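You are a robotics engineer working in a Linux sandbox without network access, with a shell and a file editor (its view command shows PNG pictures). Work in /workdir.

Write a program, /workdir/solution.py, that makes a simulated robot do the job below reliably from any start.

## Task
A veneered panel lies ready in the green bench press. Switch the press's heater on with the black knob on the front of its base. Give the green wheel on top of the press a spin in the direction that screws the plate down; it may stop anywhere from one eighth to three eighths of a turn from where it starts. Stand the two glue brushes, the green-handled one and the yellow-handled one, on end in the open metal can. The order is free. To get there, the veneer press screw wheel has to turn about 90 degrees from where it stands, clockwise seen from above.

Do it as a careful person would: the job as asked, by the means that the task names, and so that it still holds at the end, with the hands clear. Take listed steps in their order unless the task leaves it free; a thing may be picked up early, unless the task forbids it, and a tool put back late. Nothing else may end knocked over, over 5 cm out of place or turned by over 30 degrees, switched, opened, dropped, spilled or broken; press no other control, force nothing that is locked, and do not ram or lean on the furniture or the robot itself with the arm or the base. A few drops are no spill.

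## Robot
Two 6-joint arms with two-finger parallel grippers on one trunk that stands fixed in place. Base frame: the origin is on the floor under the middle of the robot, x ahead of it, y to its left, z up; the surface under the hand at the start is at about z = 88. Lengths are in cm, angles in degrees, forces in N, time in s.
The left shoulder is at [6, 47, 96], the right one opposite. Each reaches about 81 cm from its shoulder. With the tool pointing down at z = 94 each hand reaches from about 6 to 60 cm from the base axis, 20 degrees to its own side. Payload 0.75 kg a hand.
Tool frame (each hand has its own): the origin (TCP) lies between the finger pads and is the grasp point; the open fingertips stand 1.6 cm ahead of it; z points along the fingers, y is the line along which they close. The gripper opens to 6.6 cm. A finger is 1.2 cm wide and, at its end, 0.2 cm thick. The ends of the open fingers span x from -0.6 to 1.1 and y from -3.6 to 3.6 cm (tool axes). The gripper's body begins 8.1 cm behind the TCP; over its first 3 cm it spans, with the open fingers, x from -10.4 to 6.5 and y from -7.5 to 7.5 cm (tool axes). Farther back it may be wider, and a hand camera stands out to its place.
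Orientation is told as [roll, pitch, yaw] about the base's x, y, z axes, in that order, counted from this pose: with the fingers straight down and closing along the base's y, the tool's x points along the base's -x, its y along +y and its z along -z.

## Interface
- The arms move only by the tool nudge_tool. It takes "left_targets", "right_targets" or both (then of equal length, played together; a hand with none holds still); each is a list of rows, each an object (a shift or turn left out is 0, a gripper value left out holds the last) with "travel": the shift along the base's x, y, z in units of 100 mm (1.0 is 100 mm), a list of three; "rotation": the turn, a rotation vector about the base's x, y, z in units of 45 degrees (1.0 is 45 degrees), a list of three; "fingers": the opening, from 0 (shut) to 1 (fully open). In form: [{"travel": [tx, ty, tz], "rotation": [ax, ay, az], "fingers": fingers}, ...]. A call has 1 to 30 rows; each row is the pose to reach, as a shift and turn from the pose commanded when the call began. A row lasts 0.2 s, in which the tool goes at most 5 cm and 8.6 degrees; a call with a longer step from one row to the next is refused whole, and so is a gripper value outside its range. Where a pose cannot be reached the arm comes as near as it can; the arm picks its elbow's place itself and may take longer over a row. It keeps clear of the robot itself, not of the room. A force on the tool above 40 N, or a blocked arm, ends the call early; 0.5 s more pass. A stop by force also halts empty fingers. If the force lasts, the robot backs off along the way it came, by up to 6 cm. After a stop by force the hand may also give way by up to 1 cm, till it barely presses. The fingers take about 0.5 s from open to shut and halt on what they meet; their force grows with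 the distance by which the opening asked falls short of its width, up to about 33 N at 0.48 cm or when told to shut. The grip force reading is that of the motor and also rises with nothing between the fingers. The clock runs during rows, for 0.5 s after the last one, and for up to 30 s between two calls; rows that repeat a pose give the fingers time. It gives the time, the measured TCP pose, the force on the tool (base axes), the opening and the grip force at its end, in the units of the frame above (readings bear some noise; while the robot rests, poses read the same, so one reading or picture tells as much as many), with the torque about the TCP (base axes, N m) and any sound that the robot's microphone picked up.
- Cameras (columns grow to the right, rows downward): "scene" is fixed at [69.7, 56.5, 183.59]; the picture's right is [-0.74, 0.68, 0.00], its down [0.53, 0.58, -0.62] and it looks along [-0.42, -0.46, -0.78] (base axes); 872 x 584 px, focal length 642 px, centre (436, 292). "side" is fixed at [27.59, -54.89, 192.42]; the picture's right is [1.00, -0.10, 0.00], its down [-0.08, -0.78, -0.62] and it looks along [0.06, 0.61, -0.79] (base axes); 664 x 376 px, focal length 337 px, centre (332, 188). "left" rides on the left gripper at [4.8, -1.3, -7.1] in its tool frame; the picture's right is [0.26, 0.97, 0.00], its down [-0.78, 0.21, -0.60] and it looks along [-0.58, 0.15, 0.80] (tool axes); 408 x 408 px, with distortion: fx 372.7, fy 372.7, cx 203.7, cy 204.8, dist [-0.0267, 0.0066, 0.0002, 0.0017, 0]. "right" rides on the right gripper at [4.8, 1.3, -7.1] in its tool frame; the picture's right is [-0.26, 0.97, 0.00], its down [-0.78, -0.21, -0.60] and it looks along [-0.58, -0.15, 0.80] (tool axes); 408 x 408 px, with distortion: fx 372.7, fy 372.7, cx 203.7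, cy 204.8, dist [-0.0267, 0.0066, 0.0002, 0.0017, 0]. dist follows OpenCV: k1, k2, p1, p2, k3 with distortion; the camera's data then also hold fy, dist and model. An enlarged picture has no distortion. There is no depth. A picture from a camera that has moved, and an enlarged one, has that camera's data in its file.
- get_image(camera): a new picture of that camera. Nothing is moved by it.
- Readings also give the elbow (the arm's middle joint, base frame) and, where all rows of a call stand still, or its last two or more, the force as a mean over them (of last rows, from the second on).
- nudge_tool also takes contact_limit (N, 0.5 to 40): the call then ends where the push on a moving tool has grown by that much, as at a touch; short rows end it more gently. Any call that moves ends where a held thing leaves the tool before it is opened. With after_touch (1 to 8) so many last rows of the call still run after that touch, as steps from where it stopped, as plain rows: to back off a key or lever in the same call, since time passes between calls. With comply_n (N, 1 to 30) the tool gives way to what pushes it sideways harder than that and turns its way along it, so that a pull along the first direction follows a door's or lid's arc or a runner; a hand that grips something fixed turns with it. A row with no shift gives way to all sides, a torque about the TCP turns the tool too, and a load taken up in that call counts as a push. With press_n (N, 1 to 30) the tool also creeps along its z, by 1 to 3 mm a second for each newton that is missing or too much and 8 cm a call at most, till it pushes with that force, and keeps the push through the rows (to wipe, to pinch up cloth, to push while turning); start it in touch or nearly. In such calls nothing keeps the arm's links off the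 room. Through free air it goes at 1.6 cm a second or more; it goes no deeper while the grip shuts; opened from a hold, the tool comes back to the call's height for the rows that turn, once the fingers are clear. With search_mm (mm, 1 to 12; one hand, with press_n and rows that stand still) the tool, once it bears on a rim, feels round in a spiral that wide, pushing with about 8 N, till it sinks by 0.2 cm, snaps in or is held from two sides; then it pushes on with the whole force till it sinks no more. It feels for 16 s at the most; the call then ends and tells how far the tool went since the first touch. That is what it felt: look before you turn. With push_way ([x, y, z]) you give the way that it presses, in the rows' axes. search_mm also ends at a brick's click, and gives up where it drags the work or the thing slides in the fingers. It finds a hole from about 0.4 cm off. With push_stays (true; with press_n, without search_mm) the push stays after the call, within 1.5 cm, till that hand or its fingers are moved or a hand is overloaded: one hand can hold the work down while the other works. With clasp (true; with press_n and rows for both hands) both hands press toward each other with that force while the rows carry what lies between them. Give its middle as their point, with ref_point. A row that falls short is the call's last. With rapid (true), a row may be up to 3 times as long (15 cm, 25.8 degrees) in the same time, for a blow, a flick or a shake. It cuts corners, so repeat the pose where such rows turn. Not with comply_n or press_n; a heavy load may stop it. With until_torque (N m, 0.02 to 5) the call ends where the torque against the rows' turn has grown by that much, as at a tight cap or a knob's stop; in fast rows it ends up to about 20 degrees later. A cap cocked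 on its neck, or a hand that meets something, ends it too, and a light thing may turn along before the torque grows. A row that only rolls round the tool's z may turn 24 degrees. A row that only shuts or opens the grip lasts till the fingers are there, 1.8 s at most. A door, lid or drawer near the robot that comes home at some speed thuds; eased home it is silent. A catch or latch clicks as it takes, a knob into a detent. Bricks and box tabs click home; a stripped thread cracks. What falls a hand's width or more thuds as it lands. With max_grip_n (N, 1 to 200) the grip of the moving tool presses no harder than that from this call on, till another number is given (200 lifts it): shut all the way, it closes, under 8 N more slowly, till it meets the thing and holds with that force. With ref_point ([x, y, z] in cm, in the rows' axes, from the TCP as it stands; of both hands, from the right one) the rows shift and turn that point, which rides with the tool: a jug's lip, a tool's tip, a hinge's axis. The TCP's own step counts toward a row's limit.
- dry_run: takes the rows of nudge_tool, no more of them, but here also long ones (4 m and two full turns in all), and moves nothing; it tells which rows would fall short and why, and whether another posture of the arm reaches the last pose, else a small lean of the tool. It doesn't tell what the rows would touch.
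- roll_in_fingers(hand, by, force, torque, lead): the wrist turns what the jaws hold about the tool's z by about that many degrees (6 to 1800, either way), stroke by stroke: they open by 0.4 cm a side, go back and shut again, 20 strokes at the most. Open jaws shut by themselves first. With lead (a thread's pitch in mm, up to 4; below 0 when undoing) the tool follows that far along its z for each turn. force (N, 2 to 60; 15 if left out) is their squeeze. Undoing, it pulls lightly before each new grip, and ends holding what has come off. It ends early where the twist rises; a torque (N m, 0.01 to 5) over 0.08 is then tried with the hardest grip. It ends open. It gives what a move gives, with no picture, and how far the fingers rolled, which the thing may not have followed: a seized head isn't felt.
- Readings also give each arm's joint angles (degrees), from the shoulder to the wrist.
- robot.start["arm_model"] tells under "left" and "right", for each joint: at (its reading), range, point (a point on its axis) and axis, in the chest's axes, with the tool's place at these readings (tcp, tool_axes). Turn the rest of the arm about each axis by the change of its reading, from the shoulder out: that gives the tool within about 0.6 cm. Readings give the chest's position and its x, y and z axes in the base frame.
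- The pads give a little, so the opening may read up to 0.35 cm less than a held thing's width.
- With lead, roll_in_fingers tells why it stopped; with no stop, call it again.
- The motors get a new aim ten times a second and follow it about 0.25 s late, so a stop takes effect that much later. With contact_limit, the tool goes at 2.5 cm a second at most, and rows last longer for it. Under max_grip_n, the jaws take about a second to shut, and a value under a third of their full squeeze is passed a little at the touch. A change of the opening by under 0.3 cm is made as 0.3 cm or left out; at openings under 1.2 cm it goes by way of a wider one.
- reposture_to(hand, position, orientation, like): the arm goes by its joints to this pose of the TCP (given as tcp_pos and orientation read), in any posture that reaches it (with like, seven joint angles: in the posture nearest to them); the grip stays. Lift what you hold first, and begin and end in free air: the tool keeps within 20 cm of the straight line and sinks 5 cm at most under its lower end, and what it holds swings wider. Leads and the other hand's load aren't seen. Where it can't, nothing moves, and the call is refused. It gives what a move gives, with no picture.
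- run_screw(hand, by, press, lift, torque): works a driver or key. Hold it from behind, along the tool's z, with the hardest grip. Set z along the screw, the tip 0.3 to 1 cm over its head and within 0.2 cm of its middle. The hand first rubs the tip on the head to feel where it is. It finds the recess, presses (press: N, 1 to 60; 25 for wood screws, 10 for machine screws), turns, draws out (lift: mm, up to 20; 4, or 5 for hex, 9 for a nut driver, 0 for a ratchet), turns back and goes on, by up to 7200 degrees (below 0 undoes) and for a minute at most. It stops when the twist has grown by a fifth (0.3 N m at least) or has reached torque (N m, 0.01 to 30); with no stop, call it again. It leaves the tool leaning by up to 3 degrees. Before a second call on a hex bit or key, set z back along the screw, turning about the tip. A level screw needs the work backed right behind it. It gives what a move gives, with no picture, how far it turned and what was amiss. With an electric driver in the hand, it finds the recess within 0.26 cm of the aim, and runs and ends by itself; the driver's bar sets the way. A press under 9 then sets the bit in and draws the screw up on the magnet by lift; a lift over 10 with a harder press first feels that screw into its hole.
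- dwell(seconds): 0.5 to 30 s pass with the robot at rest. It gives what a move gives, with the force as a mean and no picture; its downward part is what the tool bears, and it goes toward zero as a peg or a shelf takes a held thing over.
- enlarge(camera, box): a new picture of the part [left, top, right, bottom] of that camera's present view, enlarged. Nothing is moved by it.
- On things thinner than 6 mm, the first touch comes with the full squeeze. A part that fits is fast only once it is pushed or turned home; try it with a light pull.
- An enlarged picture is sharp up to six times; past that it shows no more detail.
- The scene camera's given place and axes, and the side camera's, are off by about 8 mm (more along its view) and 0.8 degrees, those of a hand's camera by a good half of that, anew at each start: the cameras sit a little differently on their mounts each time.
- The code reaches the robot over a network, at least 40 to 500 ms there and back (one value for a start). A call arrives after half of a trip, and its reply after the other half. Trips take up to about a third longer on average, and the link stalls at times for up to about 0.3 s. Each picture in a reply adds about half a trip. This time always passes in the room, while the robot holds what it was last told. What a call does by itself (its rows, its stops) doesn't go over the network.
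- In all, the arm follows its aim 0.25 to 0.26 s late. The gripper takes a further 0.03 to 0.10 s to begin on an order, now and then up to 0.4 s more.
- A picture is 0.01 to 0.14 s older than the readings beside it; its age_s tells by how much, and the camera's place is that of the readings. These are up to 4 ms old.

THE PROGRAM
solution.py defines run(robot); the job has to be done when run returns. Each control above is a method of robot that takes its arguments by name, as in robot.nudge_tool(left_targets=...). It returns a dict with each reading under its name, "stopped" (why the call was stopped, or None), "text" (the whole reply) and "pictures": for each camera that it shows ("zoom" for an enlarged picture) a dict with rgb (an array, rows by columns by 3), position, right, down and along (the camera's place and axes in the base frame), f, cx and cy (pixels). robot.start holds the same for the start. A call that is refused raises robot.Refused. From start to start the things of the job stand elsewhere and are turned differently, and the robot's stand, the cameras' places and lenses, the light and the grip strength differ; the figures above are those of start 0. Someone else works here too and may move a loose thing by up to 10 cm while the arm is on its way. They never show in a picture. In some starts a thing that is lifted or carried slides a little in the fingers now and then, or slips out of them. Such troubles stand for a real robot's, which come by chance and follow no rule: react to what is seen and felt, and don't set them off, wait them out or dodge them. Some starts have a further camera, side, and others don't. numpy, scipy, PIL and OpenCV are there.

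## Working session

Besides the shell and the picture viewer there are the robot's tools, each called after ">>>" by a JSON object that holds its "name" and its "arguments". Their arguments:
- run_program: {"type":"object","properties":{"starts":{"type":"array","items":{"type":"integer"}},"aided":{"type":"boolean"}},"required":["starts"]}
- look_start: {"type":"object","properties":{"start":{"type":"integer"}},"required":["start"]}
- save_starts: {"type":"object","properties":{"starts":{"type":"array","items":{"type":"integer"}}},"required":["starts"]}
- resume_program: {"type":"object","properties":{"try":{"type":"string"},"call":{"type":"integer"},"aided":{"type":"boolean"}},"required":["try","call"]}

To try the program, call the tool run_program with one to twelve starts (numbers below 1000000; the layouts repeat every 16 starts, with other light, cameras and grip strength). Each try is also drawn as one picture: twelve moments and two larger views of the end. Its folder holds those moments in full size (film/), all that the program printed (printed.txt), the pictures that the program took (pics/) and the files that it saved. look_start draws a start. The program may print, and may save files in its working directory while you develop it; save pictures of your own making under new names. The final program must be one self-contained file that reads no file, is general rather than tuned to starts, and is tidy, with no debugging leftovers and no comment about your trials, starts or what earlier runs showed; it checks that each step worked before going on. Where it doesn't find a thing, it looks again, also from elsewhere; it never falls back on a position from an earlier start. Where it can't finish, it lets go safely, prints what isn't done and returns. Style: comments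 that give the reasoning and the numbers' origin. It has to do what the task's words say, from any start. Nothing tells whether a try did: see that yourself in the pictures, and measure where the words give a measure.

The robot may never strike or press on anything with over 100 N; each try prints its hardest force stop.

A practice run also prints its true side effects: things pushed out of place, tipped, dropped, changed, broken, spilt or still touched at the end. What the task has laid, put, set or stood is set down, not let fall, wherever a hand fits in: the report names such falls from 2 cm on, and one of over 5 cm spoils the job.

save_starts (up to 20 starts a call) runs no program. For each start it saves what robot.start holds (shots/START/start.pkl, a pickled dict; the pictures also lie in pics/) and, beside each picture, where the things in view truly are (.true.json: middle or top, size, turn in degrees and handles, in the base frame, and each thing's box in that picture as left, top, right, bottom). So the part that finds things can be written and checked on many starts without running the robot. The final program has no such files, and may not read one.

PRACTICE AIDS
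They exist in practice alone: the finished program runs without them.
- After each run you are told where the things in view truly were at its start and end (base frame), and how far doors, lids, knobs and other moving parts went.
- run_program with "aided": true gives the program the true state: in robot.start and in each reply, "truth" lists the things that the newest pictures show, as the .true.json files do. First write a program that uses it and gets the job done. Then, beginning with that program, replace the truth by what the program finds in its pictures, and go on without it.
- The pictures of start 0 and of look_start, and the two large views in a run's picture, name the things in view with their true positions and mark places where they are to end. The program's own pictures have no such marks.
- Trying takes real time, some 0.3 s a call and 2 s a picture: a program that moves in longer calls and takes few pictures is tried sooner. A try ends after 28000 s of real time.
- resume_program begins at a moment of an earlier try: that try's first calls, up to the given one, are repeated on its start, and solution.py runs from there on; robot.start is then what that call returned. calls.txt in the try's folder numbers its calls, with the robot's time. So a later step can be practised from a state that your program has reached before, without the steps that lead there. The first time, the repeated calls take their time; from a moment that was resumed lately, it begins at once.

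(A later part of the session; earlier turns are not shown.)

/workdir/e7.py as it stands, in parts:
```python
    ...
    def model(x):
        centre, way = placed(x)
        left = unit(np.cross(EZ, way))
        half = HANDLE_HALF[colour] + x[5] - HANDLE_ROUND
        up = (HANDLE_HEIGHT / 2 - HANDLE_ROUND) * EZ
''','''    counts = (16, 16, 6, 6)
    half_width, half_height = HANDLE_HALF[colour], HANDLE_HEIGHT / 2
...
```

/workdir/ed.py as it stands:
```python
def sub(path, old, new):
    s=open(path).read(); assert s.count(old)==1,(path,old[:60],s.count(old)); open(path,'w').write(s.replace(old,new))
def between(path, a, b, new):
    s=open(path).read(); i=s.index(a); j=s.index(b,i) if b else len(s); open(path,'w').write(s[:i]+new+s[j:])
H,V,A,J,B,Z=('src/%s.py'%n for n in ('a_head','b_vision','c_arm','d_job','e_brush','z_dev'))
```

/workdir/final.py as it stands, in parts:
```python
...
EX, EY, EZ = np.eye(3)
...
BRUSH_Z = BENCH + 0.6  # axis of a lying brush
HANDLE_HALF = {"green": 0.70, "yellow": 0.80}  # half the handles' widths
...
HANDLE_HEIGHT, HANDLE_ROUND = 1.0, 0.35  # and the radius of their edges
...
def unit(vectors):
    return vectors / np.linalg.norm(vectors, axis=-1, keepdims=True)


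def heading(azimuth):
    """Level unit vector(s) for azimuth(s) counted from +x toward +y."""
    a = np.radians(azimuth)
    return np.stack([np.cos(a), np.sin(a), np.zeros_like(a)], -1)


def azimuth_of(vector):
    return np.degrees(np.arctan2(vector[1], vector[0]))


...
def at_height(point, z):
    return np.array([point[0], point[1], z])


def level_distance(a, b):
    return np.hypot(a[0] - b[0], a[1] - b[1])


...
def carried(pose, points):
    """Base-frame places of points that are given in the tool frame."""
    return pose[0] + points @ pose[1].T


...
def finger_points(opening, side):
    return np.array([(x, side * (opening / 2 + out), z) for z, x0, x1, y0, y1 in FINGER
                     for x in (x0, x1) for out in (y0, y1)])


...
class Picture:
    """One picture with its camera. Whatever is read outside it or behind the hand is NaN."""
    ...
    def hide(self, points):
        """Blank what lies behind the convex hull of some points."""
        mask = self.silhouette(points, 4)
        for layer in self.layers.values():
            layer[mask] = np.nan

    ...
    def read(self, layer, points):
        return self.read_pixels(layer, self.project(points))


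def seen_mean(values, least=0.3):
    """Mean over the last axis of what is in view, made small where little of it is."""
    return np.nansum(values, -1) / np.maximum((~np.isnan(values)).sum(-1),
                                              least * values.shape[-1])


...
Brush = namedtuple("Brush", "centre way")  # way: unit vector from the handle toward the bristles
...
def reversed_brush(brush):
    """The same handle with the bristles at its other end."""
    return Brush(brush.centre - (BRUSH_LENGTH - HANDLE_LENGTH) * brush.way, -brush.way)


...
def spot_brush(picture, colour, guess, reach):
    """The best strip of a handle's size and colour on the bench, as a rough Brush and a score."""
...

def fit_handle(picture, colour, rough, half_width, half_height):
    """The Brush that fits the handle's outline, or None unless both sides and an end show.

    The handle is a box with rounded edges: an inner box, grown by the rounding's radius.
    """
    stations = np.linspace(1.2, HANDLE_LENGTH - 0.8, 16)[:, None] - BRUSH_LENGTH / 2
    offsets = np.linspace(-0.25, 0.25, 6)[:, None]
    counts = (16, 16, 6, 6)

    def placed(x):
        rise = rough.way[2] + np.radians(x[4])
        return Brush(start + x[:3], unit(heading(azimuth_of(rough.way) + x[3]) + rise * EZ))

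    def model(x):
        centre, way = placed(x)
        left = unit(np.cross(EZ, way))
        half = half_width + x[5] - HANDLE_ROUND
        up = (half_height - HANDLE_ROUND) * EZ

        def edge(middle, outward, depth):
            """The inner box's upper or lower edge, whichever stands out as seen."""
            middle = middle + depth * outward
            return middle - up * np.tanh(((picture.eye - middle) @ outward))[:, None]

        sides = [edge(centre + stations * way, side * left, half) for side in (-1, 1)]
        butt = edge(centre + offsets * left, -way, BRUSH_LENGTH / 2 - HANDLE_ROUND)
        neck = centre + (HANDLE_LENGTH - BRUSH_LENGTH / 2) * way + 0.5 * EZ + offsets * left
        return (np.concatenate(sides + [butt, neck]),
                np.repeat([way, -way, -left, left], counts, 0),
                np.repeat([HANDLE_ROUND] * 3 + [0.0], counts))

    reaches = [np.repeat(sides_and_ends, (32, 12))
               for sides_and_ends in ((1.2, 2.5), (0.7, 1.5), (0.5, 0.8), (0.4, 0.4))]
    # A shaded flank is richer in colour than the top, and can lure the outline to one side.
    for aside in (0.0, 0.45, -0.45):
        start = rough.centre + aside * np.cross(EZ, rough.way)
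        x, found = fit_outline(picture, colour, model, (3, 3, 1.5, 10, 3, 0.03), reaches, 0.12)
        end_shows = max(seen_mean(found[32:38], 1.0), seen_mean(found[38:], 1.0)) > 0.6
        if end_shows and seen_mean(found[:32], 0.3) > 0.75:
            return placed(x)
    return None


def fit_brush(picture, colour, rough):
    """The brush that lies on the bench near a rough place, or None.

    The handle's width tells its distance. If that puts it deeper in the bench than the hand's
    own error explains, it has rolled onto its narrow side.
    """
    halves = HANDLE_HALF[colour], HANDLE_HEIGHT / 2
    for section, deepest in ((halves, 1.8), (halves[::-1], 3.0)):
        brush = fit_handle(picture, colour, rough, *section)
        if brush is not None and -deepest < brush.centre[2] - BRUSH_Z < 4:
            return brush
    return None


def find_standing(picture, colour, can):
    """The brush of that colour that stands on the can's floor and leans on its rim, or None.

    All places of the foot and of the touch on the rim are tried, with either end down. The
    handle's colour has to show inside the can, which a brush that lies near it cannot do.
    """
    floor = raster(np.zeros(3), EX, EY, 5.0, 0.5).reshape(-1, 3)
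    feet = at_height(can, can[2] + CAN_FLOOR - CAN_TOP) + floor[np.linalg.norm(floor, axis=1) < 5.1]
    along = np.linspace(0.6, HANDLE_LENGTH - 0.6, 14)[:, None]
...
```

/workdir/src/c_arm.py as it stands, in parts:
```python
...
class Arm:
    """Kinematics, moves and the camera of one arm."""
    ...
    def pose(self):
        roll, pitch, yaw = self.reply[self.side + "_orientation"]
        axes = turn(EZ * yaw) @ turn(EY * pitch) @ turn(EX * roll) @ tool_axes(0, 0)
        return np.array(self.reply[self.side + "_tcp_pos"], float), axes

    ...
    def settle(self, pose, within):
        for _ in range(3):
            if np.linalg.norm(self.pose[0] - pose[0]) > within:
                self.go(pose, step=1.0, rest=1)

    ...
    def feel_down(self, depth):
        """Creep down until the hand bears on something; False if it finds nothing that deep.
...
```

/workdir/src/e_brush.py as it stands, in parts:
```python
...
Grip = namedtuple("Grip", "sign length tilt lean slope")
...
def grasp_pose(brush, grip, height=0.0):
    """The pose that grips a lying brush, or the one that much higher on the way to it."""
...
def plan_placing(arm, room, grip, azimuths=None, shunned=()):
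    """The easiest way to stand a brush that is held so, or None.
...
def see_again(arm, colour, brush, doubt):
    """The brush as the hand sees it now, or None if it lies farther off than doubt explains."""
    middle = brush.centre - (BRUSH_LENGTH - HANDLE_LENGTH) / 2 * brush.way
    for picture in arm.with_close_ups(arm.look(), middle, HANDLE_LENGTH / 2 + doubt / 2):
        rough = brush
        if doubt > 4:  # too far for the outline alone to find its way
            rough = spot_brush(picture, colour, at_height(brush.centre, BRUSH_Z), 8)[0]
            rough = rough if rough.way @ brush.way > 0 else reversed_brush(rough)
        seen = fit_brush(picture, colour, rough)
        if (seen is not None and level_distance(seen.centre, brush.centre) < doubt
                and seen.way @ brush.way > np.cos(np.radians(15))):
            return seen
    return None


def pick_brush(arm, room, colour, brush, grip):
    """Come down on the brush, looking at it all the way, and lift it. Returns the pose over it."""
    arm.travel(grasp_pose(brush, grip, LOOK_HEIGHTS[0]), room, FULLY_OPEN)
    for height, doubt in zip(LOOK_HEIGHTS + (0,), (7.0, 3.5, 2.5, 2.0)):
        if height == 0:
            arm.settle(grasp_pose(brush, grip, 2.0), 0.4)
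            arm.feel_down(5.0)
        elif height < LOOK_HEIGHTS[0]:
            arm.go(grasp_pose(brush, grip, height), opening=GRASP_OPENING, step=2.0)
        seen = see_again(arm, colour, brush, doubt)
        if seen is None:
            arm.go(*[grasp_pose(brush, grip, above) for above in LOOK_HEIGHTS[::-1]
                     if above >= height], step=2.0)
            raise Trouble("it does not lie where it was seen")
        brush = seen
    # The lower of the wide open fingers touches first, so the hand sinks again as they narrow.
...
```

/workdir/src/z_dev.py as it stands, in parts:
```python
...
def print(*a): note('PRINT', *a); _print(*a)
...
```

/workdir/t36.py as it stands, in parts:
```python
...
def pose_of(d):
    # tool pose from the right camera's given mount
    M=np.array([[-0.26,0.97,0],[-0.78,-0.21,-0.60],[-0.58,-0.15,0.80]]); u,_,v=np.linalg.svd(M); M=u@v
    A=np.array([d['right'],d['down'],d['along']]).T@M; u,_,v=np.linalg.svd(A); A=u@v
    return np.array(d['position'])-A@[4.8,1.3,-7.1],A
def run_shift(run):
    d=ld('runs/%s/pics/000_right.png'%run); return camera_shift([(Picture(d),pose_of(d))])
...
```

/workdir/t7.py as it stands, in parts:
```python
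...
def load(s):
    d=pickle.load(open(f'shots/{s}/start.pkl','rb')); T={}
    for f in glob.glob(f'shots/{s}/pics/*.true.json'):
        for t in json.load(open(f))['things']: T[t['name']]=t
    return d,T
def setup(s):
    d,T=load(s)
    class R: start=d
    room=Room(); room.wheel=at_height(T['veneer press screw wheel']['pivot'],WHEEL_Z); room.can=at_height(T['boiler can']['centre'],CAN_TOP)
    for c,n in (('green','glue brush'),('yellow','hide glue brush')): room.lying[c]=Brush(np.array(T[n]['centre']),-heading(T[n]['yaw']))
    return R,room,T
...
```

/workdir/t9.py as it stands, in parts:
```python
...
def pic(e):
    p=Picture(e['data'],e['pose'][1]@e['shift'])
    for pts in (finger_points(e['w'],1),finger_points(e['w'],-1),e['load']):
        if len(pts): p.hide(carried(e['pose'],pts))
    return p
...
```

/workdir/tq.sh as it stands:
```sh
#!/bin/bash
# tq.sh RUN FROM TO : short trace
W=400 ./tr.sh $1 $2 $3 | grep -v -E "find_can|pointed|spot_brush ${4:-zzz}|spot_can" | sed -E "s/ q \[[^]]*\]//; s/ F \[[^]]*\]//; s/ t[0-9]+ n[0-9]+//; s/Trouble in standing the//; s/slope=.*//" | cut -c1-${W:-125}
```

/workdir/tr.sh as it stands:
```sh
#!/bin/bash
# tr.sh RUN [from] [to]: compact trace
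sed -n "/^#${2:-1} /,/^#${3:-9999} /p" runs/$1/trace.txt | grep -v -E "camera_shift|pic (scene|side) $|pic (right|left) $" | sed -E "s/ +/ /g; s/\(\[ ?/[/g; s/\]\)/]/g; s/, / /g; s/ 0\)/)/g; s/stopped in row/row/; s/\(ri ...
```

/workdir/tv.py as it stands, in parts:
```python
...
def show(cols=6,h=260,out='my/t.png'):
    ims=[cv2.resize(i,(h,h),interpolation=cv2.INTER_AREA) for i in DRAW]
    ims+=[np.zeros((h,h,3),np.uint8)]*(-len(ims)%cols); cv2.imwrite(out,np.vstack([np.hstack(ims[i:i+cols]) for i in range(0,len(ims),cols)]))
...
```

```bash
cd /workdir && cat t9.py | head -30; ls runs | tail -30; W=170 ./tq.sh 039_start160 90 160 green | head -90
```

```text
exec(open('tv.py').read())
exec(open('src/c_arm.py').read())
def pic(e):
    p=Picture(e['data'],e['pose'][1]@e['shift'])
    for pts in (finger_points(e['w'],1),finger_points(e['w'],-1),e['load']):
        if len(pts): p.hide(carried(e['pose'],pts))
    return p
def logs(d): return pickle.load(open(f'runs/{d}/log.pkl','rb'))
if __name__=='__main__':
  L=logs('014_start0')
  for h in (0.75,0.79,0.83,0.87):
    HANDLE_HALF['yellow']=h; o=''
    for e in L:
        if e['n'] in (62,64,66,68):
            b,ends=fit_brush(pic(e),'yellow',Brush(np.array([35.4,-27.7,89]),heading(187)) if e['n']>62 else Brush(np.array([37.2,-29,88.6]),heading(184)))
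            o+=str(b.centre)+' %.3f '%fit_outline.last[0][5]
    print(h,o)
  # bench edge
  import meas
  for s in (0,2,5,15):
    c=meas.cam(f'shots/{s}/pics/000_scene') if False else None
  c=meas.cam('start0/pics/000_scene')
  for u in ((280,165),(650,495),(60,8),(490,583)):
    r=meas.ray(c,u); print(c['position']+r*(88-c['position'][2])/r[2])
031_start141
031_start142
031_start143
032_start144
032_start145
032_start146
032_start147
032_start148
032_start149
032_start150
032_start151
033_start135
033_start143
033_start150
034_start131
034_start136
034_start145
035_start160
035_start161
035_start162
035_start163
035_start164
035_start165
035_start166
035_start167
036_start160
037_start160
038_start160
039_start160
039_start163
#90 pic right [('g' [43.4 -6.6 96.1] 127.0 49 15.5) ('b' [45.0 -8.0 93.5] 0.0 0 11.0) ('h' [30.4 -26.6 89.4] 12.0 90 2.9)]
 look_past_brush yellow -> (30 58)
#91 stand_brush r p [ 31.37 -27.97 102.02] w 0.00 STOP row 1 the held thing left the tool; the commanded pose is now the measured one
#92 set_fingers r p [ 31.37 -27.97 102.02] w 0.00 
#93 set_fingers r p [ 31.37 -27.96 102.01] w 3.30 max_grip_n=200 
#94 withdraw r p [ 27.85 -28.07 110.29] w 3.30 
#95 travel r p [ 44.54 -21.03 125.36] w 6.60 
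#96 pic right [('g' [43.4 -6.6 96.1] 127.0 49 15.5) ('b' [45.0 -8.0 93.5] 0.0 0 11.0) ('h' [30.3 -26.6 88.9] 11.0 90 1.9)]
 find_standing green -> [42.15 -4.9  96.69] [-0.1  -0.05 0.99])
 find_standing yellow -> None
PRINT  yellow brush in the can: row 1 the held thing left the tool; the commanded pose is now the measured one
#97 set_fingers r p [ 44.57 -21.05 125.42] w 6.60 max_grip_n=200 
#98 withdraw r p [ 41.84 -26.07 133.08] w 6.60 
#99 travel r p [ 19.02 -32.48 113.7 ] w 6.60 
 spot_brush yellow -> ([31.99 -28.15 88.6 ] -168 0.35)
 fit_brush yellow -> [30.3  -29.  92.06] [-0.98 -0.18 -0.02])| x [-1.78 -1.04 0.07] on 38/44
 plan_grip -> Grip(sign=-1 length=14.5 tilt=20 lean=0 
#101 travel r p [ 14.6 -31.94 108.25] w 6.60 
 spot_brush yellow -> ([33.62 -26.48 88.6 ] -168 0.23)
 fit_brush yellow -> None| x [-1.21 0.03 -0.12] on 38/44
#103 enlarge
 spot_brush yellow -> ([33.62 -26.78 88.6 ] -168 0.35)
 fit_brush yellow -> [35.48 -26.18 86.56] [-0.98 -0.19 -0.09])| x [-0.85 -5.24 -0.27] on 35/44
#104 pick_brush r p [ 26.8 -27.94 94.66] w 5.00 
 fit_brush yellow -> None| x [ 2.86 -7.21 -0.28] on 35/44
#106 enlarge
 fit_brush yellow -> None| x [ 2.12 -5.58 -0.36] on 38/44
#107 enlarge
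 fit_brush yellow -> None| x [ 2. -5.43 -0.35] on 39/44
#108 pick_brush r p [ 20.39 -29.35 101.02] w 5.00 
PRINT  yellow brush in the can: it does not lie where it was seen
#109 set_fingers r p [ 20.35 -29.32 101.14] w 5.00 max_grip_n=200 
#110 withdraw r p [ 17.78 -29.44 110.77] w 5.00 
#111 travel r p [ 17.64 -33.81 114.07] w 6.60 
 spot_brush yellow -> ([32.12 -28.28 88.6 ] -168 0.31)
 fit_brush yellow -> [30.33 -29.18 91.8 ] [-0.98 -0.17 -0.02])| x [-1.97 -0.87 0.07] on 38/44
 plan_grip -> Grip(sign=-1 length=14.5 tilt=38 lean=0 
#113 travel r p [ 8.5 -32.69 107.99] w 6.60 
 spot_brush yellow -> ([36.05 -24.56 88.6 ] -168 0.39)
 fit_brush yellow -> [35.26 -25.  88.91] [-0.98 -0.18 -0.11])| x [-1.47 -6.3 -0.02] on 42/44
#115 pick_brush r p [ 24.07 -27.32 96.72] w 5.00 
 fit_brush yellow -> None| x [ 2.58 0.08 -0. ] on 14/44
#117 enlarge
 fit_brush yellow -> None| x [ 4.03 -7.64 -0.36] on 37/44
#118 enlarge
 fit_brush yellow -> None| x [ 4.1 -7.54 -0.36] on 38/44
#119 pick_brush r p [ 14. -29.02 103.48] w 5.00 
PRINT  yellow brush in the can: it does not lie where it was seen
#120 set_fingers r p [ 13.96 -29.03 103.58] w 5.00 max_grip_n=200 
#121 withdraw r p [ 9.13 -29.85 112.1 ] w 5.00 
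#122 travel r p [ 17.28 -33.71 113.83] w 6.60 
 spot_brush yellow -> ([32.15 -28.16 88.6 ] -168 0.31)
 fit_brush yellow -> [30.25 -29.14 92. ] [-0.98 -0.18 -0.02])| x [-1.9 -0.93 0.07] on 38/44
 plan_grip -> Grip(sign=-1 length=14.5 tilt=10 lean=0 
#124 travel r p [ 17.83 -31.16 108.09] w 6.60 
 spot_brush yellow -> ([32.67 -27.21 88.6 ] -168 0.29)
 fit_brush yellow -> [33.54 -27.02 86.87] [-0.98 -0.17 -0.06])| x [-1.99 -3.35 -0.13] on 34/44
#126 pick_brush r p [ 25.99 -28.42 95.05] w 5.00 
 fit_brush yellow -> None| x [ 3.35 -6.49 -0.3 ] on 39/44
#128 enlarge
 fit_brush yellow -> [31.29 -27.07 88.4 ] [-0.98 -0.21 -0.01])| x [2.05 2.79 0.07] on 41/44
#129 pick_brush r p [ 26.77 -28.03 91.97] w 5.00 
 fit_brush yellow -> [33.13 -26.16 86.22] [-0.97 -0.23 -0.13])| x [ 1.17 -6.68 -0.34] on 40/44
#131 settle r p [ 28.02 -27.39 89.71] w 5.02 STOP row 5 the force on the tool passed its limit at 41 N (the readings are from after the
PRINT  yellow brush in the can: row 5 the force on the tool passed its limit at 41 N (the readings are from after the stop); the commanded pose is now the measured one
#132 set_fingers r p [ 28.02 -27.38 89.72] w 5.02 max_grip_n=200 
#133 withdraw r p [ 26.8 -27.68 98.7 ] w 5.00 
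#134 travel r p [ 30.41 -46.84 115.98] w 6.60 
#135 travel r p [ 17.43 -33.46 114.5 ] w 6.60 
 spot_brush yellow -> ([32.37 -28.11 88.6 ] -168 0.34)
 fit_brush yellow -> [30.37 -29.09 91.9 ] [-0.98 -0.17 -0.02])| x [-1.94 -0.91 0.07] on 38/44
 plan_grip -> Grip(sign=1 length=14.5 tilt=10 lean=0 
#137 travel r p [ 42.58 -26.88 107.77] w 6.60 
 spot_brush yellow -> ([30.69 -27.47 88.6 ] -168 0.63)
 fit_brush yellow -> [30.25 -27.65 87.67] [-0.98 -0.19 0.09])| x [-0.79 5.35 -0.12] on 44/44
#139 pick_brush r p [ 38.1 -26.58 94.54] w 5.00 
 fit_brush yellow -> [28.9  -27.43 87.13] [-0.97 -0.23 0.12])| x [ 2.17 1.45 -0.09] on 43/44
#141 pick_brush r p [ 33.34 -26.42 90.49] w 5.00 
 fit_brush yellow -> [32.38 -26.93 89.78] [-0.97 -0.22 0.02])| x [-0.55 -5.45 -0.03] on 26/27
#143 enlarge
 fit_brush yellow -> [32.62 -26.9  89.88] [-0.98 -0.22 0.02])| x [-0.6 -5.51 -0.05] on 27/27
#144 enlarge
 fit_brush yellow -> [32.55 -26.91 89.85] [-0.98 -0.22 0.02])| x [-0.61 -5.43 -0.04] on 27/27
#145 pick_brush r p [ 41.13 -24.13 103.25] w 5.00 
PRINT  yellow brush in the can: it does not lie where it was seen
#146 set_fingers r p [ 41.17 -24.12 103.3 ] w 5.00 max_grip_n=200 
#147 withdraw r p [ 42.46 -23.97 113.16] w 5.00 
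#148 travel r p [ 18.01 -33.43 113.9 ] w 6.60 
 spot_brush yellow -> ([32.19 -28.07 88.6 ] -168 0.31)
 fit_brush yellow -> [30.26 -29.11 92.11] [-0.98 -0.18 -0.02])| x [-1.89 -0.95 0.08] on 38/44
```

```bash
cd /workdir && cat mg.py; python3 mg.py 039_start160 100,102,105,114,125,127,130,138,140,142 300 5
```

```text
import sys,cv2,numpy as np,glob
d=sys.argv[1]; ns=sys.argv[2].split(','); h=int(sys.argv[3]) if len(sys.argv)>3 else 400; cols=int(sys.argv[4]) if len(sys.argv)>4 else 4
ims=[]
for n in ns:
    f=sorted(glob.glob('runs/%s/pics/%03d_*.png'%(d,int(n))))[0]; im=cv2.imread(f); im=cv2.resize(im,(h,h),interpolation=cv2.INTER_AREA)
    cv2.putText(im,n,(4,16),0,0.6,(0,0,255),2); ims.append(im)
ims+=[np.zeros((h,h,3),np.uint8)]*(-len(ims)%cols)
cv2.imwrite('my/t.png',np.vstack([np.hstack(ims[i:i+cols]) for i in range(0,len(ims),cols)]))Traceback (most recent call last):
  File "/workdir/mg.py", line 5, in <module>
    f=sorted(glob.glob('runs/%s/pics/%03d_*.png'%(d,int(n))))[0]; im=cv2.imread(f); im=cv2.resize(im,(h,h),interpolation=cv2.INTER_AREA)
      ~~~~~~~~~~~~~~~~~~~~~~~~~~~~~~~~~~~~~~~~~~~~~~~~~~~~~~~^^^
IndexError: list index out of range
```

View /workdir/my/t.png

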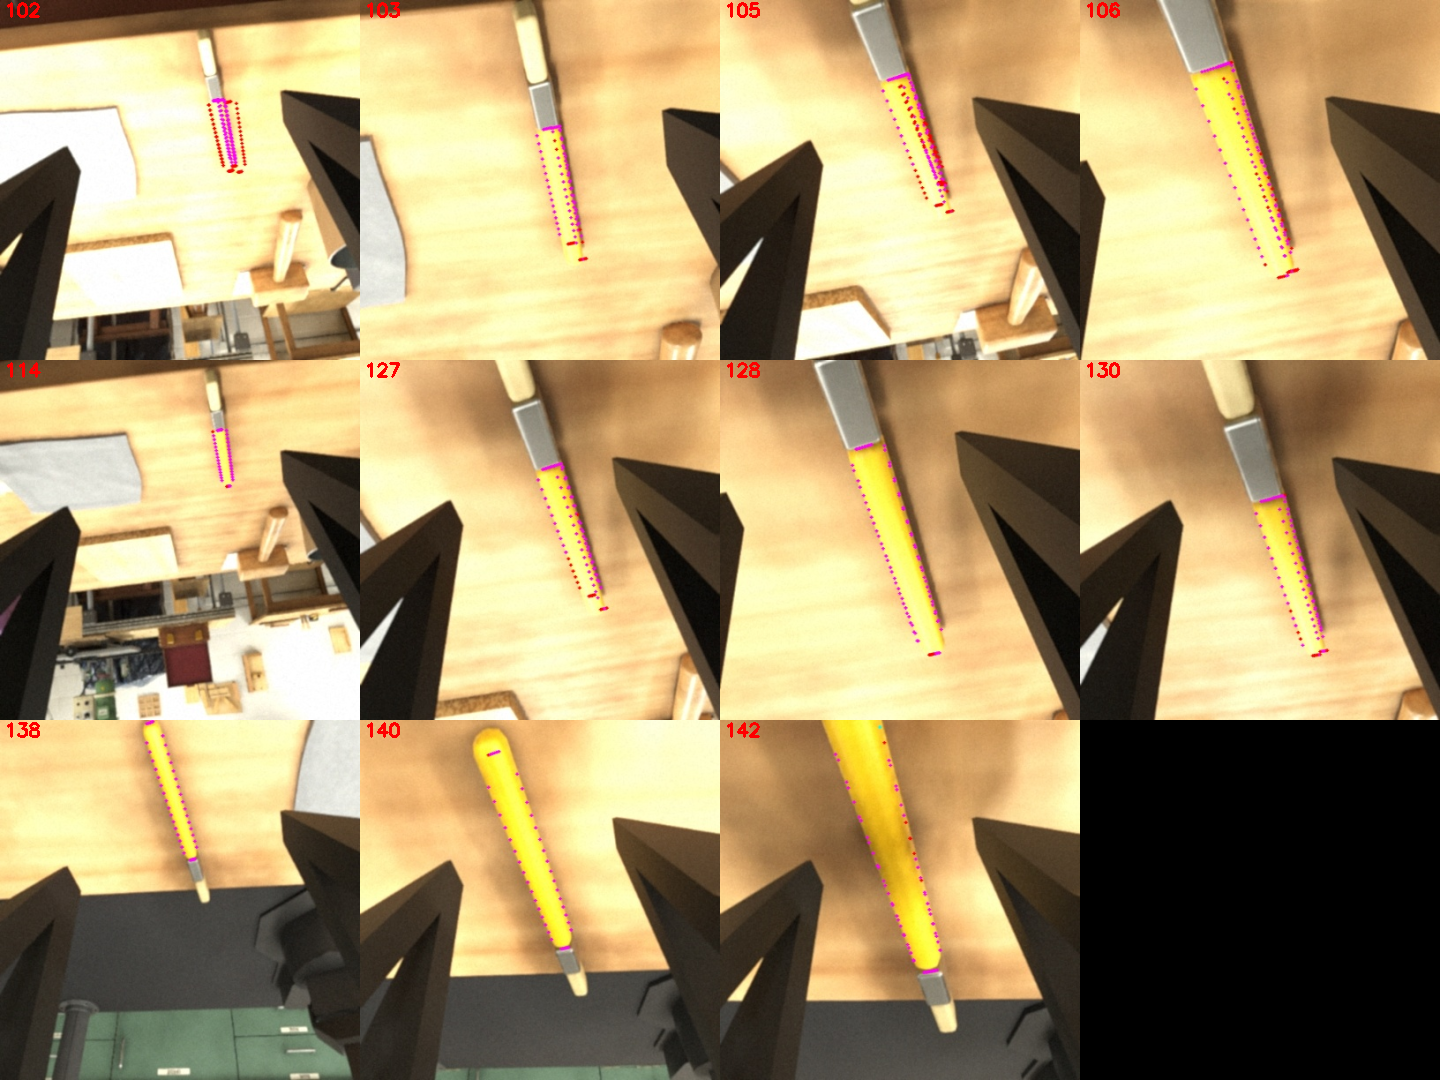

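```bash
cd /workdir && cat > /tmp/e.py <<'E'
exec(open('ed.py').read())
sub(V,'''def fit_handle(picture, colour, rough, half_width, half_height):
    """The Brush that fits the handle's outline, or None unless both sides and an end show.

    The handle is a box with rounded edges: an inner box, grown by the rounding's radius.
    """''','''def fit_handle(picture, colour, rough, spread):
    """The Brush that fits the handle's outline, or None unless both sides and an end show.

    The handle is a box with rounded edges: an inner box, grown by the rounding's radius.
    spread tells how free it is in x, y, z, azimuth, slope and half its width.
    """''')
sub(V,'''        half = half_width + x[5] - HANDLE_ROUND
        up = (half_height - HANDLE_ROUND) * EZ
''','''        half = HANDLE_HALF[colour] + x[5] - HANDLE_ROUND
        up = (HANDLE_HEIGHT / 2 - HANDLE_ROUND) * EZ
''')
sub(V,'''        x, found = fit_outline(picture, colour, model, (3, 3, 1.5, 10, 3, 0.03), reaches, 0.12)
        end_shows = max(seen_mean(found[32:38], 1.0), seen_mean(found[38:], 1.0)) > 0.6
        if end_shows and seen_mean(found[:32], 0.3) > 0.75:
            return placed(x)
''','''        x, found = fit_outline(picture, colour, model, spread, reaches, 0.12)
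        end_shows = max(seen_mean(found[32:38], 1.0), seen_mean(found[38:], 1.0)) > 0.6
        if end_shows and seen_mean(found[:32], 0.3) > 0.75 and abs(x[5]) < 4 * spread[5]:
            return placed(x)
''')
between(V,'def fit_brush(','def find_standing','''def fit_brush(picture, colour, rough):
    """The brush that lies on the bench near a rough place, or None.

    The handle's size tells its distance. If that fails or puts it farther from the bench than the
    hand's own error explains, it may have rolled onto its narrow side or be partly washed out.
    Then its width is left free, and the bench's height tells the distance.
    """
    brush = fit_handle(picture, colour, rough, (3, 3, 1.5, 10, 3, 0.03))
    if brush is not None and -1.8 < brush.centre[2] - BRUSH_Z < 3:
        return brush
    sight = rough.centre - picture.eye
    centre = picture.eye + sight * (BRUSH_Z + 0.4 - picture.eye[2]) / sight[2]
    level = Brush(centre, unit(at_height(rough.way, 0)))
    return fit_handle(picture, colour, level, (3, 3, 0.1, 10, 1, 0.2))


''')
E
python3 /tmp/e.py; cat tv.py | head -20
cat > t44.py <<'E'
exec(open('t36.py').read().split("if __name__=='__main__':\n  D=")[0])
import sys
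_fo=fit_outline; LAST=[]
def fit_outline(p,l,m,s,r,ls):
    x,f=_fo(p,l,m,s,r,ls); LAST.append((s,x,f,m)); return x,f
def both(p,colour,r):
    LAST.clear(); c=fit_brush(p,colour,r); s,x,f,m=LAST[-1]
    return c,('none' if c is None else 'flat' if s[5]<0.1 else 'free'),x
if __name__=='__main__':
  D=pickle.load(open('my/lying.pkl','rb'))
  def one(k):
    x=D[k]
    if len(x['old'])<6: return
    p=pic(x); r=Brush(np.array(x['old'][:3]),np.array(x['old'][3:6])); prev=D[k-1]
    if x['by']=='see_again' and prev['by']=='see_again' and prev['colour']==x['colour'] and len(prev['old'])>5 and 0<x['n']-prev['n']<9: r=Brush(np.array(prev['old'][:3]),np.array(prev['old'][3:6]))
    else:
        s=spot_brush(p,x['colour'],at_height(r.centre,BRUSH_Z),8)[0]; r=s if s.way@r.way>0 else reversed_brush(s)
    c,k,xx=both(p,x['colour'],r)
    return x['run'],x['n'],x['by'],x['colour'],k,c and c.centre,xx,np.array(x['old'][:3]),x['truth']['tilt']
  from multiprocessing import Pool
  with Pool() as P: R=[r for r in P.map(one,range(len(D))) if r]
  print(len(R)); np.set_printoptions(precision=2,suppress=True,linewidth=200)
  for r in R:
    if r[4]!='flat': print(*r)
  for by in set(r[2] for r in R):
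    F=[r for r in R if r[4]=='flat' and r[2]==by]
    print(by,len(F),'z',np.percentile([r[5][2]-BRUSH_Z for r in F],[0,1,5,50,95,99,100]),'w',np.percentile([r[6][5] for r in F],[0,1,5,50,95,99,100]),'slope',np.percentile([r[6][4] for r in F],[0,1,5,50,95,99,100]))
E
time python3 t44.py
```

```text
import pickle,sys,time
for f in ('a_head','b_vision'): exec(open(f'src/{f}.py').read())
DRAW=[]
_fit=fit_outline
def fit_outline(picture,layer,model,spread,reaches,least):
    x,found=_fit(picture,layer,model,spread,reaches,least)
    P,T,r=model(x); P=P+np.reshape(r,(-1,1))*unit(np.cross(P-picture.eye,T))
    im=np.array(picture.data['rgb'])[:,:,::-1].copy(); m=np.isnan(picture.layers['bright']); im[m]=im[m]*0.6+np.array([70,0,0])
    for u,f in zip(picture.project(P),found):
        if not np.isnan(u[0]): cv2.circle(im,tuple((u*16).astype(int).tolist()),22,(255,255,0) if np.isnan(f) else (255,0,255) if f else (0,0,255),-1,cv2.LINE_AA,4)
    DRAW.append(im); fit_outline.last=(x,found); return x,found
def show(cols=6,h=260,out='my/t.png'):
    ims=[cv2.resize(i,(h,h),interpolation=cv2.INTER_AREA) for i in DRAW]
    ims+=[np.zeros((h,h,3),np.uint8)]*(-len(ims)%cols); cv2.imwrite(out,np.vstack([np.hstack(ims[i:i+cols]) for i in range(0,len(ims),cols)]))
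def handpic(e,mount,side):
    pose=e['R' if side=='right' else 'L']; w=e['wR' if side=='right' else 'wL']
    p=Picture(e['cam'],pose[1]@mount)
    for s in (1,-1): p.hide(carried(pose,finger_points(w,s)))
    return p
np.set_printoptions(precision=2,suppress=True,linewidth=200)
507
020_start103 72 see_again green none None [-0.02 -0.3   0.   -0.74 -0.    0.  ] [ 50.29 -20.12  89.02] 0
survey_brush 109 z [-0.96 -0.84 -0.73  0.26  1.76  2.09  2.28] w [-0.03 -0.02 -0.    0.02  0.04  0.05  0.05] slope [-3.57 -3.53 -2.75 -0.14  2.84  3.54  3.9 ]
see_again 397 z [-1.74 -0.99 -0.69  0.32  1.77  2.3   2.55] w [-0.08 -0.03 -0.02  0.01  0.03  0.03  0.04] slope [-6.9  -4.41 -2.36 -0.14  2.18  3.99  4.77]
real	0m26.021s
user	0m51.006s
sys	0m0.388s
```

```bash
cd /workdir && ls runs/039_start160/pics | tr '\n' ' ' | cut -c1-1500; cat > t45.py <<'E'
exec(open('t44.py').read().split("if __name__=='__main__':\n  D=")[0])
np.set_printoptions(precision=2,suppress=True,linewidth=200)
run=sys.argv[1]; lo,hi=int(sys.argv[2]),int(sys.argv[3]); colour=sys.argv[4]; guess=np.array(eval(sys.argv[5])); way=heading(float(sys.argv[6]))
sh=run_shift(run)
prev=None
for f in sorted(glob.glob('runs/%s/pics/*.png'%run)):
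    n=int(f.split('/')[-1][:3])
    if not lo<=n<=hi or 'scene' in f or 'side' in f: continue
    d=ld(f)
    if 'right' in f: pose=pose_of(d)
    p=Picture(d,pose[1]@sh)
    for s in (1,-1): p.hide(carried(pose,finger_points(5.0 if pose[0][2]<100 else 6.6,s)))
    r,sc=spot_brush(p,colour,guess,8); r=r if r.way@way>0 else reversed_brush(r)
    k0=len(DRAW); c,k,x=both(p,colour,r); del DRAW[k0:-1]
    cv2.putText(DRAW[-1],str(n),(4,26),0,0.9,(0,0,255),2)
    print(n,f[-8:-4],'tcp',pose[0],'spot %.2f'%sc,k,c and c.centre,c and round(azimuth_of(c.way)),x[3:],len(LAST))
show(7,220)
E
python3 t45.py 039_start160 99 150 yellow "[30.3,-26.6,88.6]" 191
```

```text
000_left.json 000_left.png 000_right.json 000_right.png 000_scene.json 000_scene.png 000_side.json 000_side.png 001_scene.json 001_scene.png 002_side.json 002_side.png 004_scene.json 004_scene.png 005_side.json 005_side.png 008_right.json 008_right.png 011_right.json 011_right.png 013_right.json 013_right.png 014_zoom.json 014_zoom.png 015_zoom.json 015_zoom.png 022_right.json 022_right.png 025_right.json 025_right.png 027_right.json 027_right.png 029_right.json 029_right.png 036_right.json 036_right.png 046_right.json 046_right.png 048_right.json 048_right.png 051_right.json 051_right.png 059_right.json 059_right.png 079_right.json 079_right.png 086_right.json 086_right.png 088_right.json 088_right.png 089_zoom.json 089_zoom.png 092_right.json 092_right.png 093_zoom.json 093_zoom.png 095_right.json 095_right.png 096_zoom.json 096_zoom.png 102_right.json 102_right.png 103_zoom.json 103_zoom.png 112_right.json 112_right.png 119_right.json 119_right.png 124_right.json 124_right.png 126_right.json 126_right.png 127_zoom.json 127_zoom.png 129_right.json 129_right.png 130_zoom.json 130_zoom.png 132_zoom.json 132_zoom.png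 137_right.json 137_right.png 140_right.json 140_right.png 142_right.json 142_right.png 143_zoom.json 143_zoom.png 144_zoom.json 144_zoom.png 150_right.json 150_right.png 152_right.json 152_right.png 154_right.json 154_right.png 155_zoom.json 155_zoom.png 158_right.json 158_right.png 164_right.json 164_right.png 167_right.json 167_right.png 169_right.json 169_right
102 ight tcp [ 31.56 -27.93  89.81] spot 0.15 free [ 34.9  -26.45  88.94] -172 [ 0.02  1.37 -0.69] 4
103 zoom tcp [ 31.56 -27.93  89.81] spot 0.21 free [ 34.94 -26.44  88.96] -172 [-0.02  0.59 -0.69] 4
112 ight tcp [ 31.4  -27.93 101.59] spot 0.35 none None None [ 0.92  0.05 -0.66] 6
119 ight tcp [ 44.53 -21.03 125.29] spot 0.37 flat [ 30.16 -27.72  88.41] -169 [-1.47  1.95 -0.07] 2
124 ight tcp [ 19.02 -32.56 113.59] spot 0.34 free [ 31.65 -28.56  89.  ] -170 [-1.71 -0.05 -0.11] 2
126 ight tcp [ 14.62 -31.99 108.1 ] spot 0.23 free [ 32.88 -26.67  89.01] -169 [-1.37 -0.72 -0.57] 4
127 zoom tcp [ 14.62 -31.99 108.1 ] spot 0.35 free [ 32.92 -26.73  89.02] -169 [-1.28 -1.37 -0.66] 2
129 ight tcp [ 26.82 -28.    94.47] spot 0.35 free [ 30.76 -26.55  88.97] -167 [ 0.55  0.83 -0.67] 4
130 zoom tcp [ 26.82 -28.    94.47] spot 0.44 free [ 30.76 -26.55  88.99] -168 [ 0.3   0.3  -0.68] 4
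132 zoom tcp [ 26.82 -28.    94.47] spot 0.43 free [ 30.75 -26.55  89.  ] -168 [ 0.32  0.2  -0.69] 4
137 ight tcp [ 17.69 -33.93 114.  ] spot 0.31 free [ 31.69 -28.67  89.  ] -170 [-1.82 -0.05 -0.11] 2
140 ight tcp [  8.48 -32.78 107.87] spot 0.39 flat [ 35.29 -25.07  88.87] -169 [-1.46 -6.26 -0.03] 1
142 ight tcp [ 24.22 -27.39  96.54] spot 0.36 free [ 31.81 -26.03  89.04] -168 [ 0.29 -1.52 -0.69] 4
143 zoom tcp [ 24.22 -27.39  96.54] spot 0.40 free [ 31.78 -26.04  89.05] -168 [ 0.38 -1.7  -0.7 ] 4
144 zoom tcp [ 24.22 -27.39  96.54] spot 0.36 free [ 31.77 -26.05  89.04] -168 [ 0.34 -1.33 -0.7 ] 4
150 ight tcp [ 17.36 -33.76 113.73] spot 0.31 free [ 31.74 -28.61  89.  ] -170 [-1.77 -0.04 -0.1 ] 2
```

View /workdir/my/t.png

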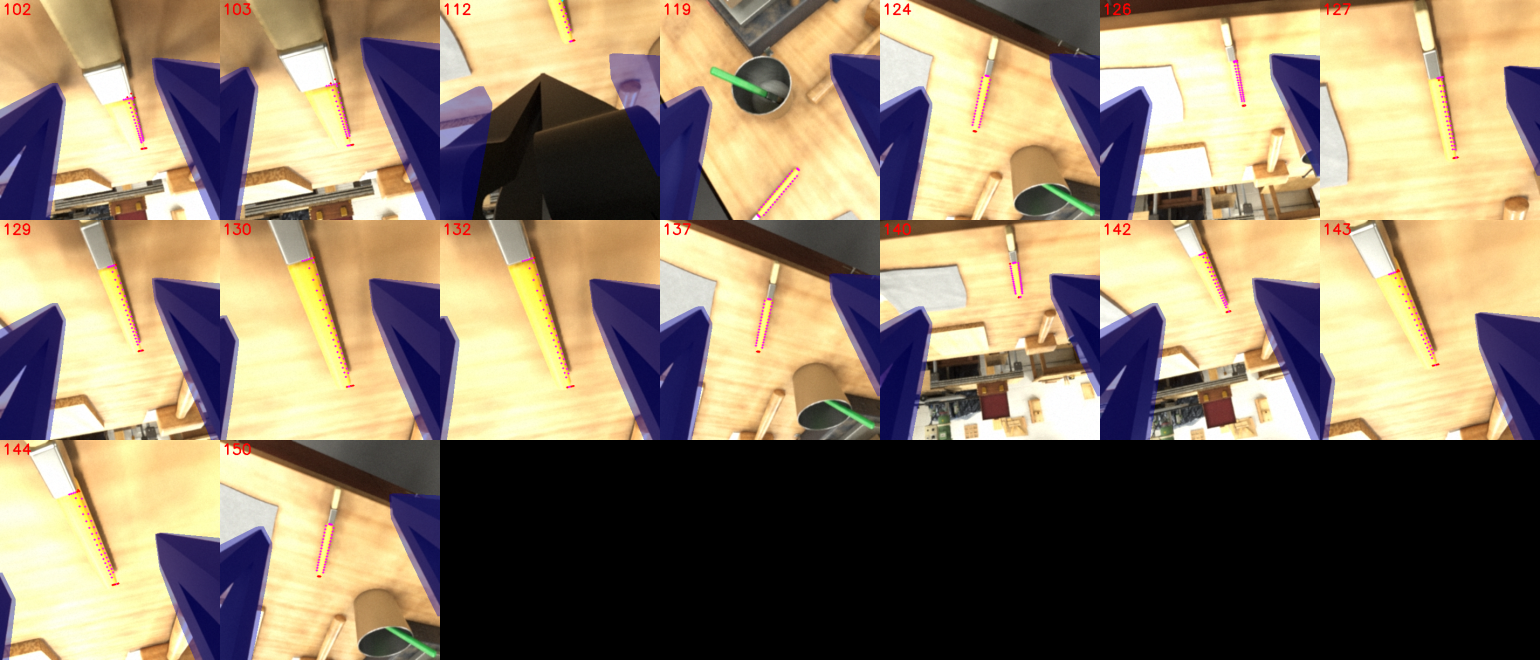

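```bash
cd /workdir && cat > /tmp/e.py <<'E'
exec(open('ed.py').read())
sub(B,'''        seen = fit_brush(picture, colour, rough)
        if (seen is not None and level_distance(seen.centre, brush.centre) < doubt
                and seen.way @ brush.way > np.cos(np.radians(15))):
            return seen
    return None
''','''        seen = fit_brush(picture, colour, rough)
        if seen is not None and seen.way @ brush.way > np.cos(np.radians(15)):
            # The camera looks along the brush, so it errs more that way than across.
            excused = 0.3 * ((seen.centre - brush.centre) @ brush.way) * brush.way
            if level_distance(seen.centre, brush.centre + excused) < doubt:
                return seen
    return None
''')
sub(B,'''        if height == 0:
            arm.settle(grasp_pose(brush, grip, 2.0), 0.4)
            arm.feel_down(5.0)
''','''        if height == 0:  # right over the grip, and the rest by touch
            place, axes = grasp_pose(brush, grip)
            arm.settle((at_height(place, max(arm.pose[0][2], place[2] + 2)), axes), 0.4)
            arm.feel_down(6.0)
''')
E
python3 /tmp/e.py; cat t18.py | head -40; cat x2.py
```

```text
exec(open('t7.py').read().split("if __name__")[0])
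from multiprocessing import Pool
def one(a):
    s,k=a
    R,room,T=setup(s); arms={h:Arm(R,h) for h in ('right',)}; rng=np.random.default_rng(s*100+k); o='%2d/%d'%(s,k)
    edge=room.wheel[0]-43
    if k:
        for _ in range(200):
            d=heading(rng.uniform(0,360))*rng.uniform(5,10); w=rng.integers(3); L=dict(room.lying); can=room.can
            if w==2: can=can+d
            else: c=('green','yellow')[w]; L[c]=Brush(L[c].centre+d,turn(EZ*rng.uniform(-20,20))@L[c].way)
            P=[brush_points(b) for b in L.values()]
            if can[0]-6<edge or room.press_gap((can-9*EZ)[None])<7: continue
            if any(p[:,0].min()<edge or gap_to_cylinder(p,can,6,0,99)<1.5 or room.press_gap(p)<2 for p in P) or gap_to_brush(P[0],L['yellow'])<1.5: continue
            room.lying,room.can=L,can; o+=' moved %s'%'gyc'[w]; break
    bad=False
    for c in ('green','yellow'):
        b=room.lying.pop(c); t=time.time()
        for h,arm in arms.items():
            g=plan_grip(arm,room,b)
            if g is not None: break
        if g is None: o+=' NONE %s %s can %s'%(b.centre,b.way,room.can); bad=True; room.lying[c]=b; continue
        p=plan_placing(arm,room,g); room.standing[c]=p.brush; bad|=h=='left'
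        o+=' | %s %d %.1f t%d l%d s%.1f place %.1f az%.0f side%.0f %.0fs'%(h[0],*g,p.cost,p.azimuth,wrap(azimuth_of(p.brush.centre-room.can)-p.azimuth),time.time()-t)
    return o,bad or (k==0 and s%4==0)
with Pool() as P:
    R=P.map(one,[(s,k) for k in range(8) for s in range(16)])
for o,b in R:
    if b: print(o)

class Again(Exception): pass
CUR = {}
def let_go(arm, up):
    if CUR['passes'] == 0: return _let_go(arm, up)
    CUR['passes'] -= 1
    colour = CUR['colour']; arm.unload(3); arm.set_fingers(0, max_grip_n=1.0)
    place, axes = arm.pose; pad = place + axes @ PAD
    for k in range(1, 8):
        a = axes @ turn(-EY * 8 * k); pose = (pad - a @ PAD, a)
        if arm.strain(pose, shifted(pose, 14 * EZ)) == np.inf: break
        arm.go(pose)
    arm.set_fingers(0, max_grip_n=200); arm.go(shifted(arm.pose, 14 * EZ))
    print('pried by', 8 * k, 'now', look_past_brush(arm, colour, CUR['grip'])[1].tilt)
    raise Again()
_stand = stand_brush
def stand_brush(arm, room, colour, grip):
    CUR.update(colour=colour, grip=grip, passes=PASSES.pop(colour, 0)); print(colour, grip)
    while True:
        try: return _stand(arm, room, colour, grip)
        except Again: pass
```

```bash
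cd /workdir && cat t7.py | head -24; cat > t46.py <<'E'
exec(open('t7.py').read().split("if __name__")[0])
from multiprocessing import Pool
def one(s):
    R,room,T=setup(s); arm=Arm(R,'right'); room.lying={}; o='%2d can %s '%(s,room.can[:2])
    base=azimuth_of(room.can-arm.shoulder)
    for t in (50,60,70,80,90,100,110,120):
        g=Grip(-1,14.5,t,0,0); a=plan_placing(arm,room,g); b=plan_placing(arm,room,g,base+np.arange(90,271,15))
        f=lambda p:'   --   ' if p is None else '%4.1f@%-3d'%(p.cost,round(p.azimuth-base))
        o+='|%s %s'%(f(a),f(b))
    return o
with Pool() as P:
    for o in P.map(one,range(16)): print(o)
E
python3 t46.py
```

```text
import pickle,json,glob,time,sys
exec(open('final.py').read()); np.set_printoptions(precision=1,suppress=True,linewidth=200)
def load(s):
    d=pickle.load(open(f'shots/{s}/start.pkl','rb')); T={}
    for f in glob.glob(f'shots/{s}/pics/*.true.json'):
        for t in json.load(open(f))['things']: T[t['name']]=t
    return d,T
def setup(s):
    d,T=load(s)
    class R: start=d
    room=Room(); room.wheel=at_height(T['veneer press screw wheel']['pivot'],WHEEL_Z); room.can=at_height(T['boiler can']['centre'],CAN_TOP)
    for c,n in (('green','glue brush'),('yellow','hide glue brush')): room.lying[c]=Brush(np.array(T[n]['centre']),-heading(T[n]['yaw']))
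    return R,room,T
if __name__=='__main__':
  for s in range(16):
    R,room,T=setup(s); arm=Arm(R,'right'); t=time.time(); r2=Room()
    spot_things([Picture(R.start['pictures'][c]) for c in ('scene','side')],r2); o='%2d %s %s %.1fs'%(s,(r2.wheel-room.wheel)[:2],(r2.can-room.can)[:2],time.time()-t)
    for c in ('green','yellow'):
        t=time.time(); b=room.lying.pop(c); g=plan_grip(arm,room,b)
        if g is None: o+=' NONE'; continue
        p=plan_placing(arm,room,g); room.standing[c]=p.brush; vp=arm.view_pose(room.can,room,[overhand_axes(azimuth_of(room.can-arm.shoulder)+20,t) for t in (40,50,60,70)])
        o+=' | %d %.1f t%d l%d s%.1f place %.1f view %d %.1fs'%(*g,p.cost,np.degrees(np.arccos(-vp[1][2,2])),time.time()-t)
    print(o)
 0 can [45. -8.] | 1.1@45     --   | 2.1@45     --   | 3.3@32     --   |   --       --   |   --       --   |   --       --   |   --       --   |   --       --   
 1 can [48.   0.4] | 2.8@20     --   |   --       --   |   --       --   |   --       --   |   --       --   |   --       --   |   --       --   |   --       --   
 2 can [47.4 -0.9] | 2.5@20     --   | 4.8@20     --   |   --       --   |   --       --   |   --       --   |   --       --   |   --       --   |   --       --   
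 3 can [33.8 -4.3] | 0.7@60     --   | 0.8@60     --   | 2.0@45     --   |   --       --   |   --       --   |   --       --   |   --       --   |   --       --   
 4 can [35.7 -8. ] | 0.7@60     --   | 0.9@60     --   | 1.2@45     --   | 3.5@45     --   |   --       --   |   --       --   |   --       --   |   --       --   
 5 can [43.2  2. ] | 2.3@32     --   | 4.4@20     --   |   --       --   |   --       --   |   --       --   |   --       --   |   --       --   |   --       --   
 6 can [ 47.8 -13.3] | 1.0@60     --   | 1.6@32     --   | 2.7@32     --   |   --       --   |   --       --   |   --       --   |   --       --   |   --       --   
 7 can [42.8 -1.7] | 1.7@32     --   | 2.7@32     --   |   --       --   |   --       --   |   --       --   |   --       --   |   --       --   |   --       --   
 8 can [ 43.8 -14.6] | 0.9@60     --   | 1.0@60     --   | 1.6@45     --   |   --       --   |   --       --   |   --       --   |   --       --   |   --       --   
 9 can [41.1 -9.3] | 0.8@60     --   | 1.1@45     --   | 2.2@32     --   |   --       --   |   --       --   |   --       --   |   --       --   |   --       --   
10 can [ 53.8 -11.4] | 2.3@32     --   | 3.3@20     --   |   --       --   |   --       --   |   --       --   |   --       --   |   --       --   |   --       --   
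11 can [43.5  5.3] | 3.2@20     --   |   --       --   |   --       --   |   --       --   |   --       --   |   --       --   |   --       --   |   --       --   
12 can [39.5 -9.6] | 0.8@60     --   | 0.9@60     --   | 1.7@45     --   |   --       --   |   --       --   |   --       --   |   --       --   |   --       --   
13 can [43.  -3.7] | 1.2@32     --   | 2.2@32     --   | 4.3@32     --   |   --       --   |   --       --   |   --       --   |   --       --   |   --       --   
14 can [37.7  4.4] | 2.1@32     --   | 3.6@20     --   |   --       --   |   --       --   |   --       --   |   --       --   |   --       --   |   --       --   
15 can [34.  -9.9] | 0.7@60     --   | 0.8@60     --   | 1.0@60     --   | 2.1@45     --   |   --       --   |   --       --   |   --       --   |   --       --   
```

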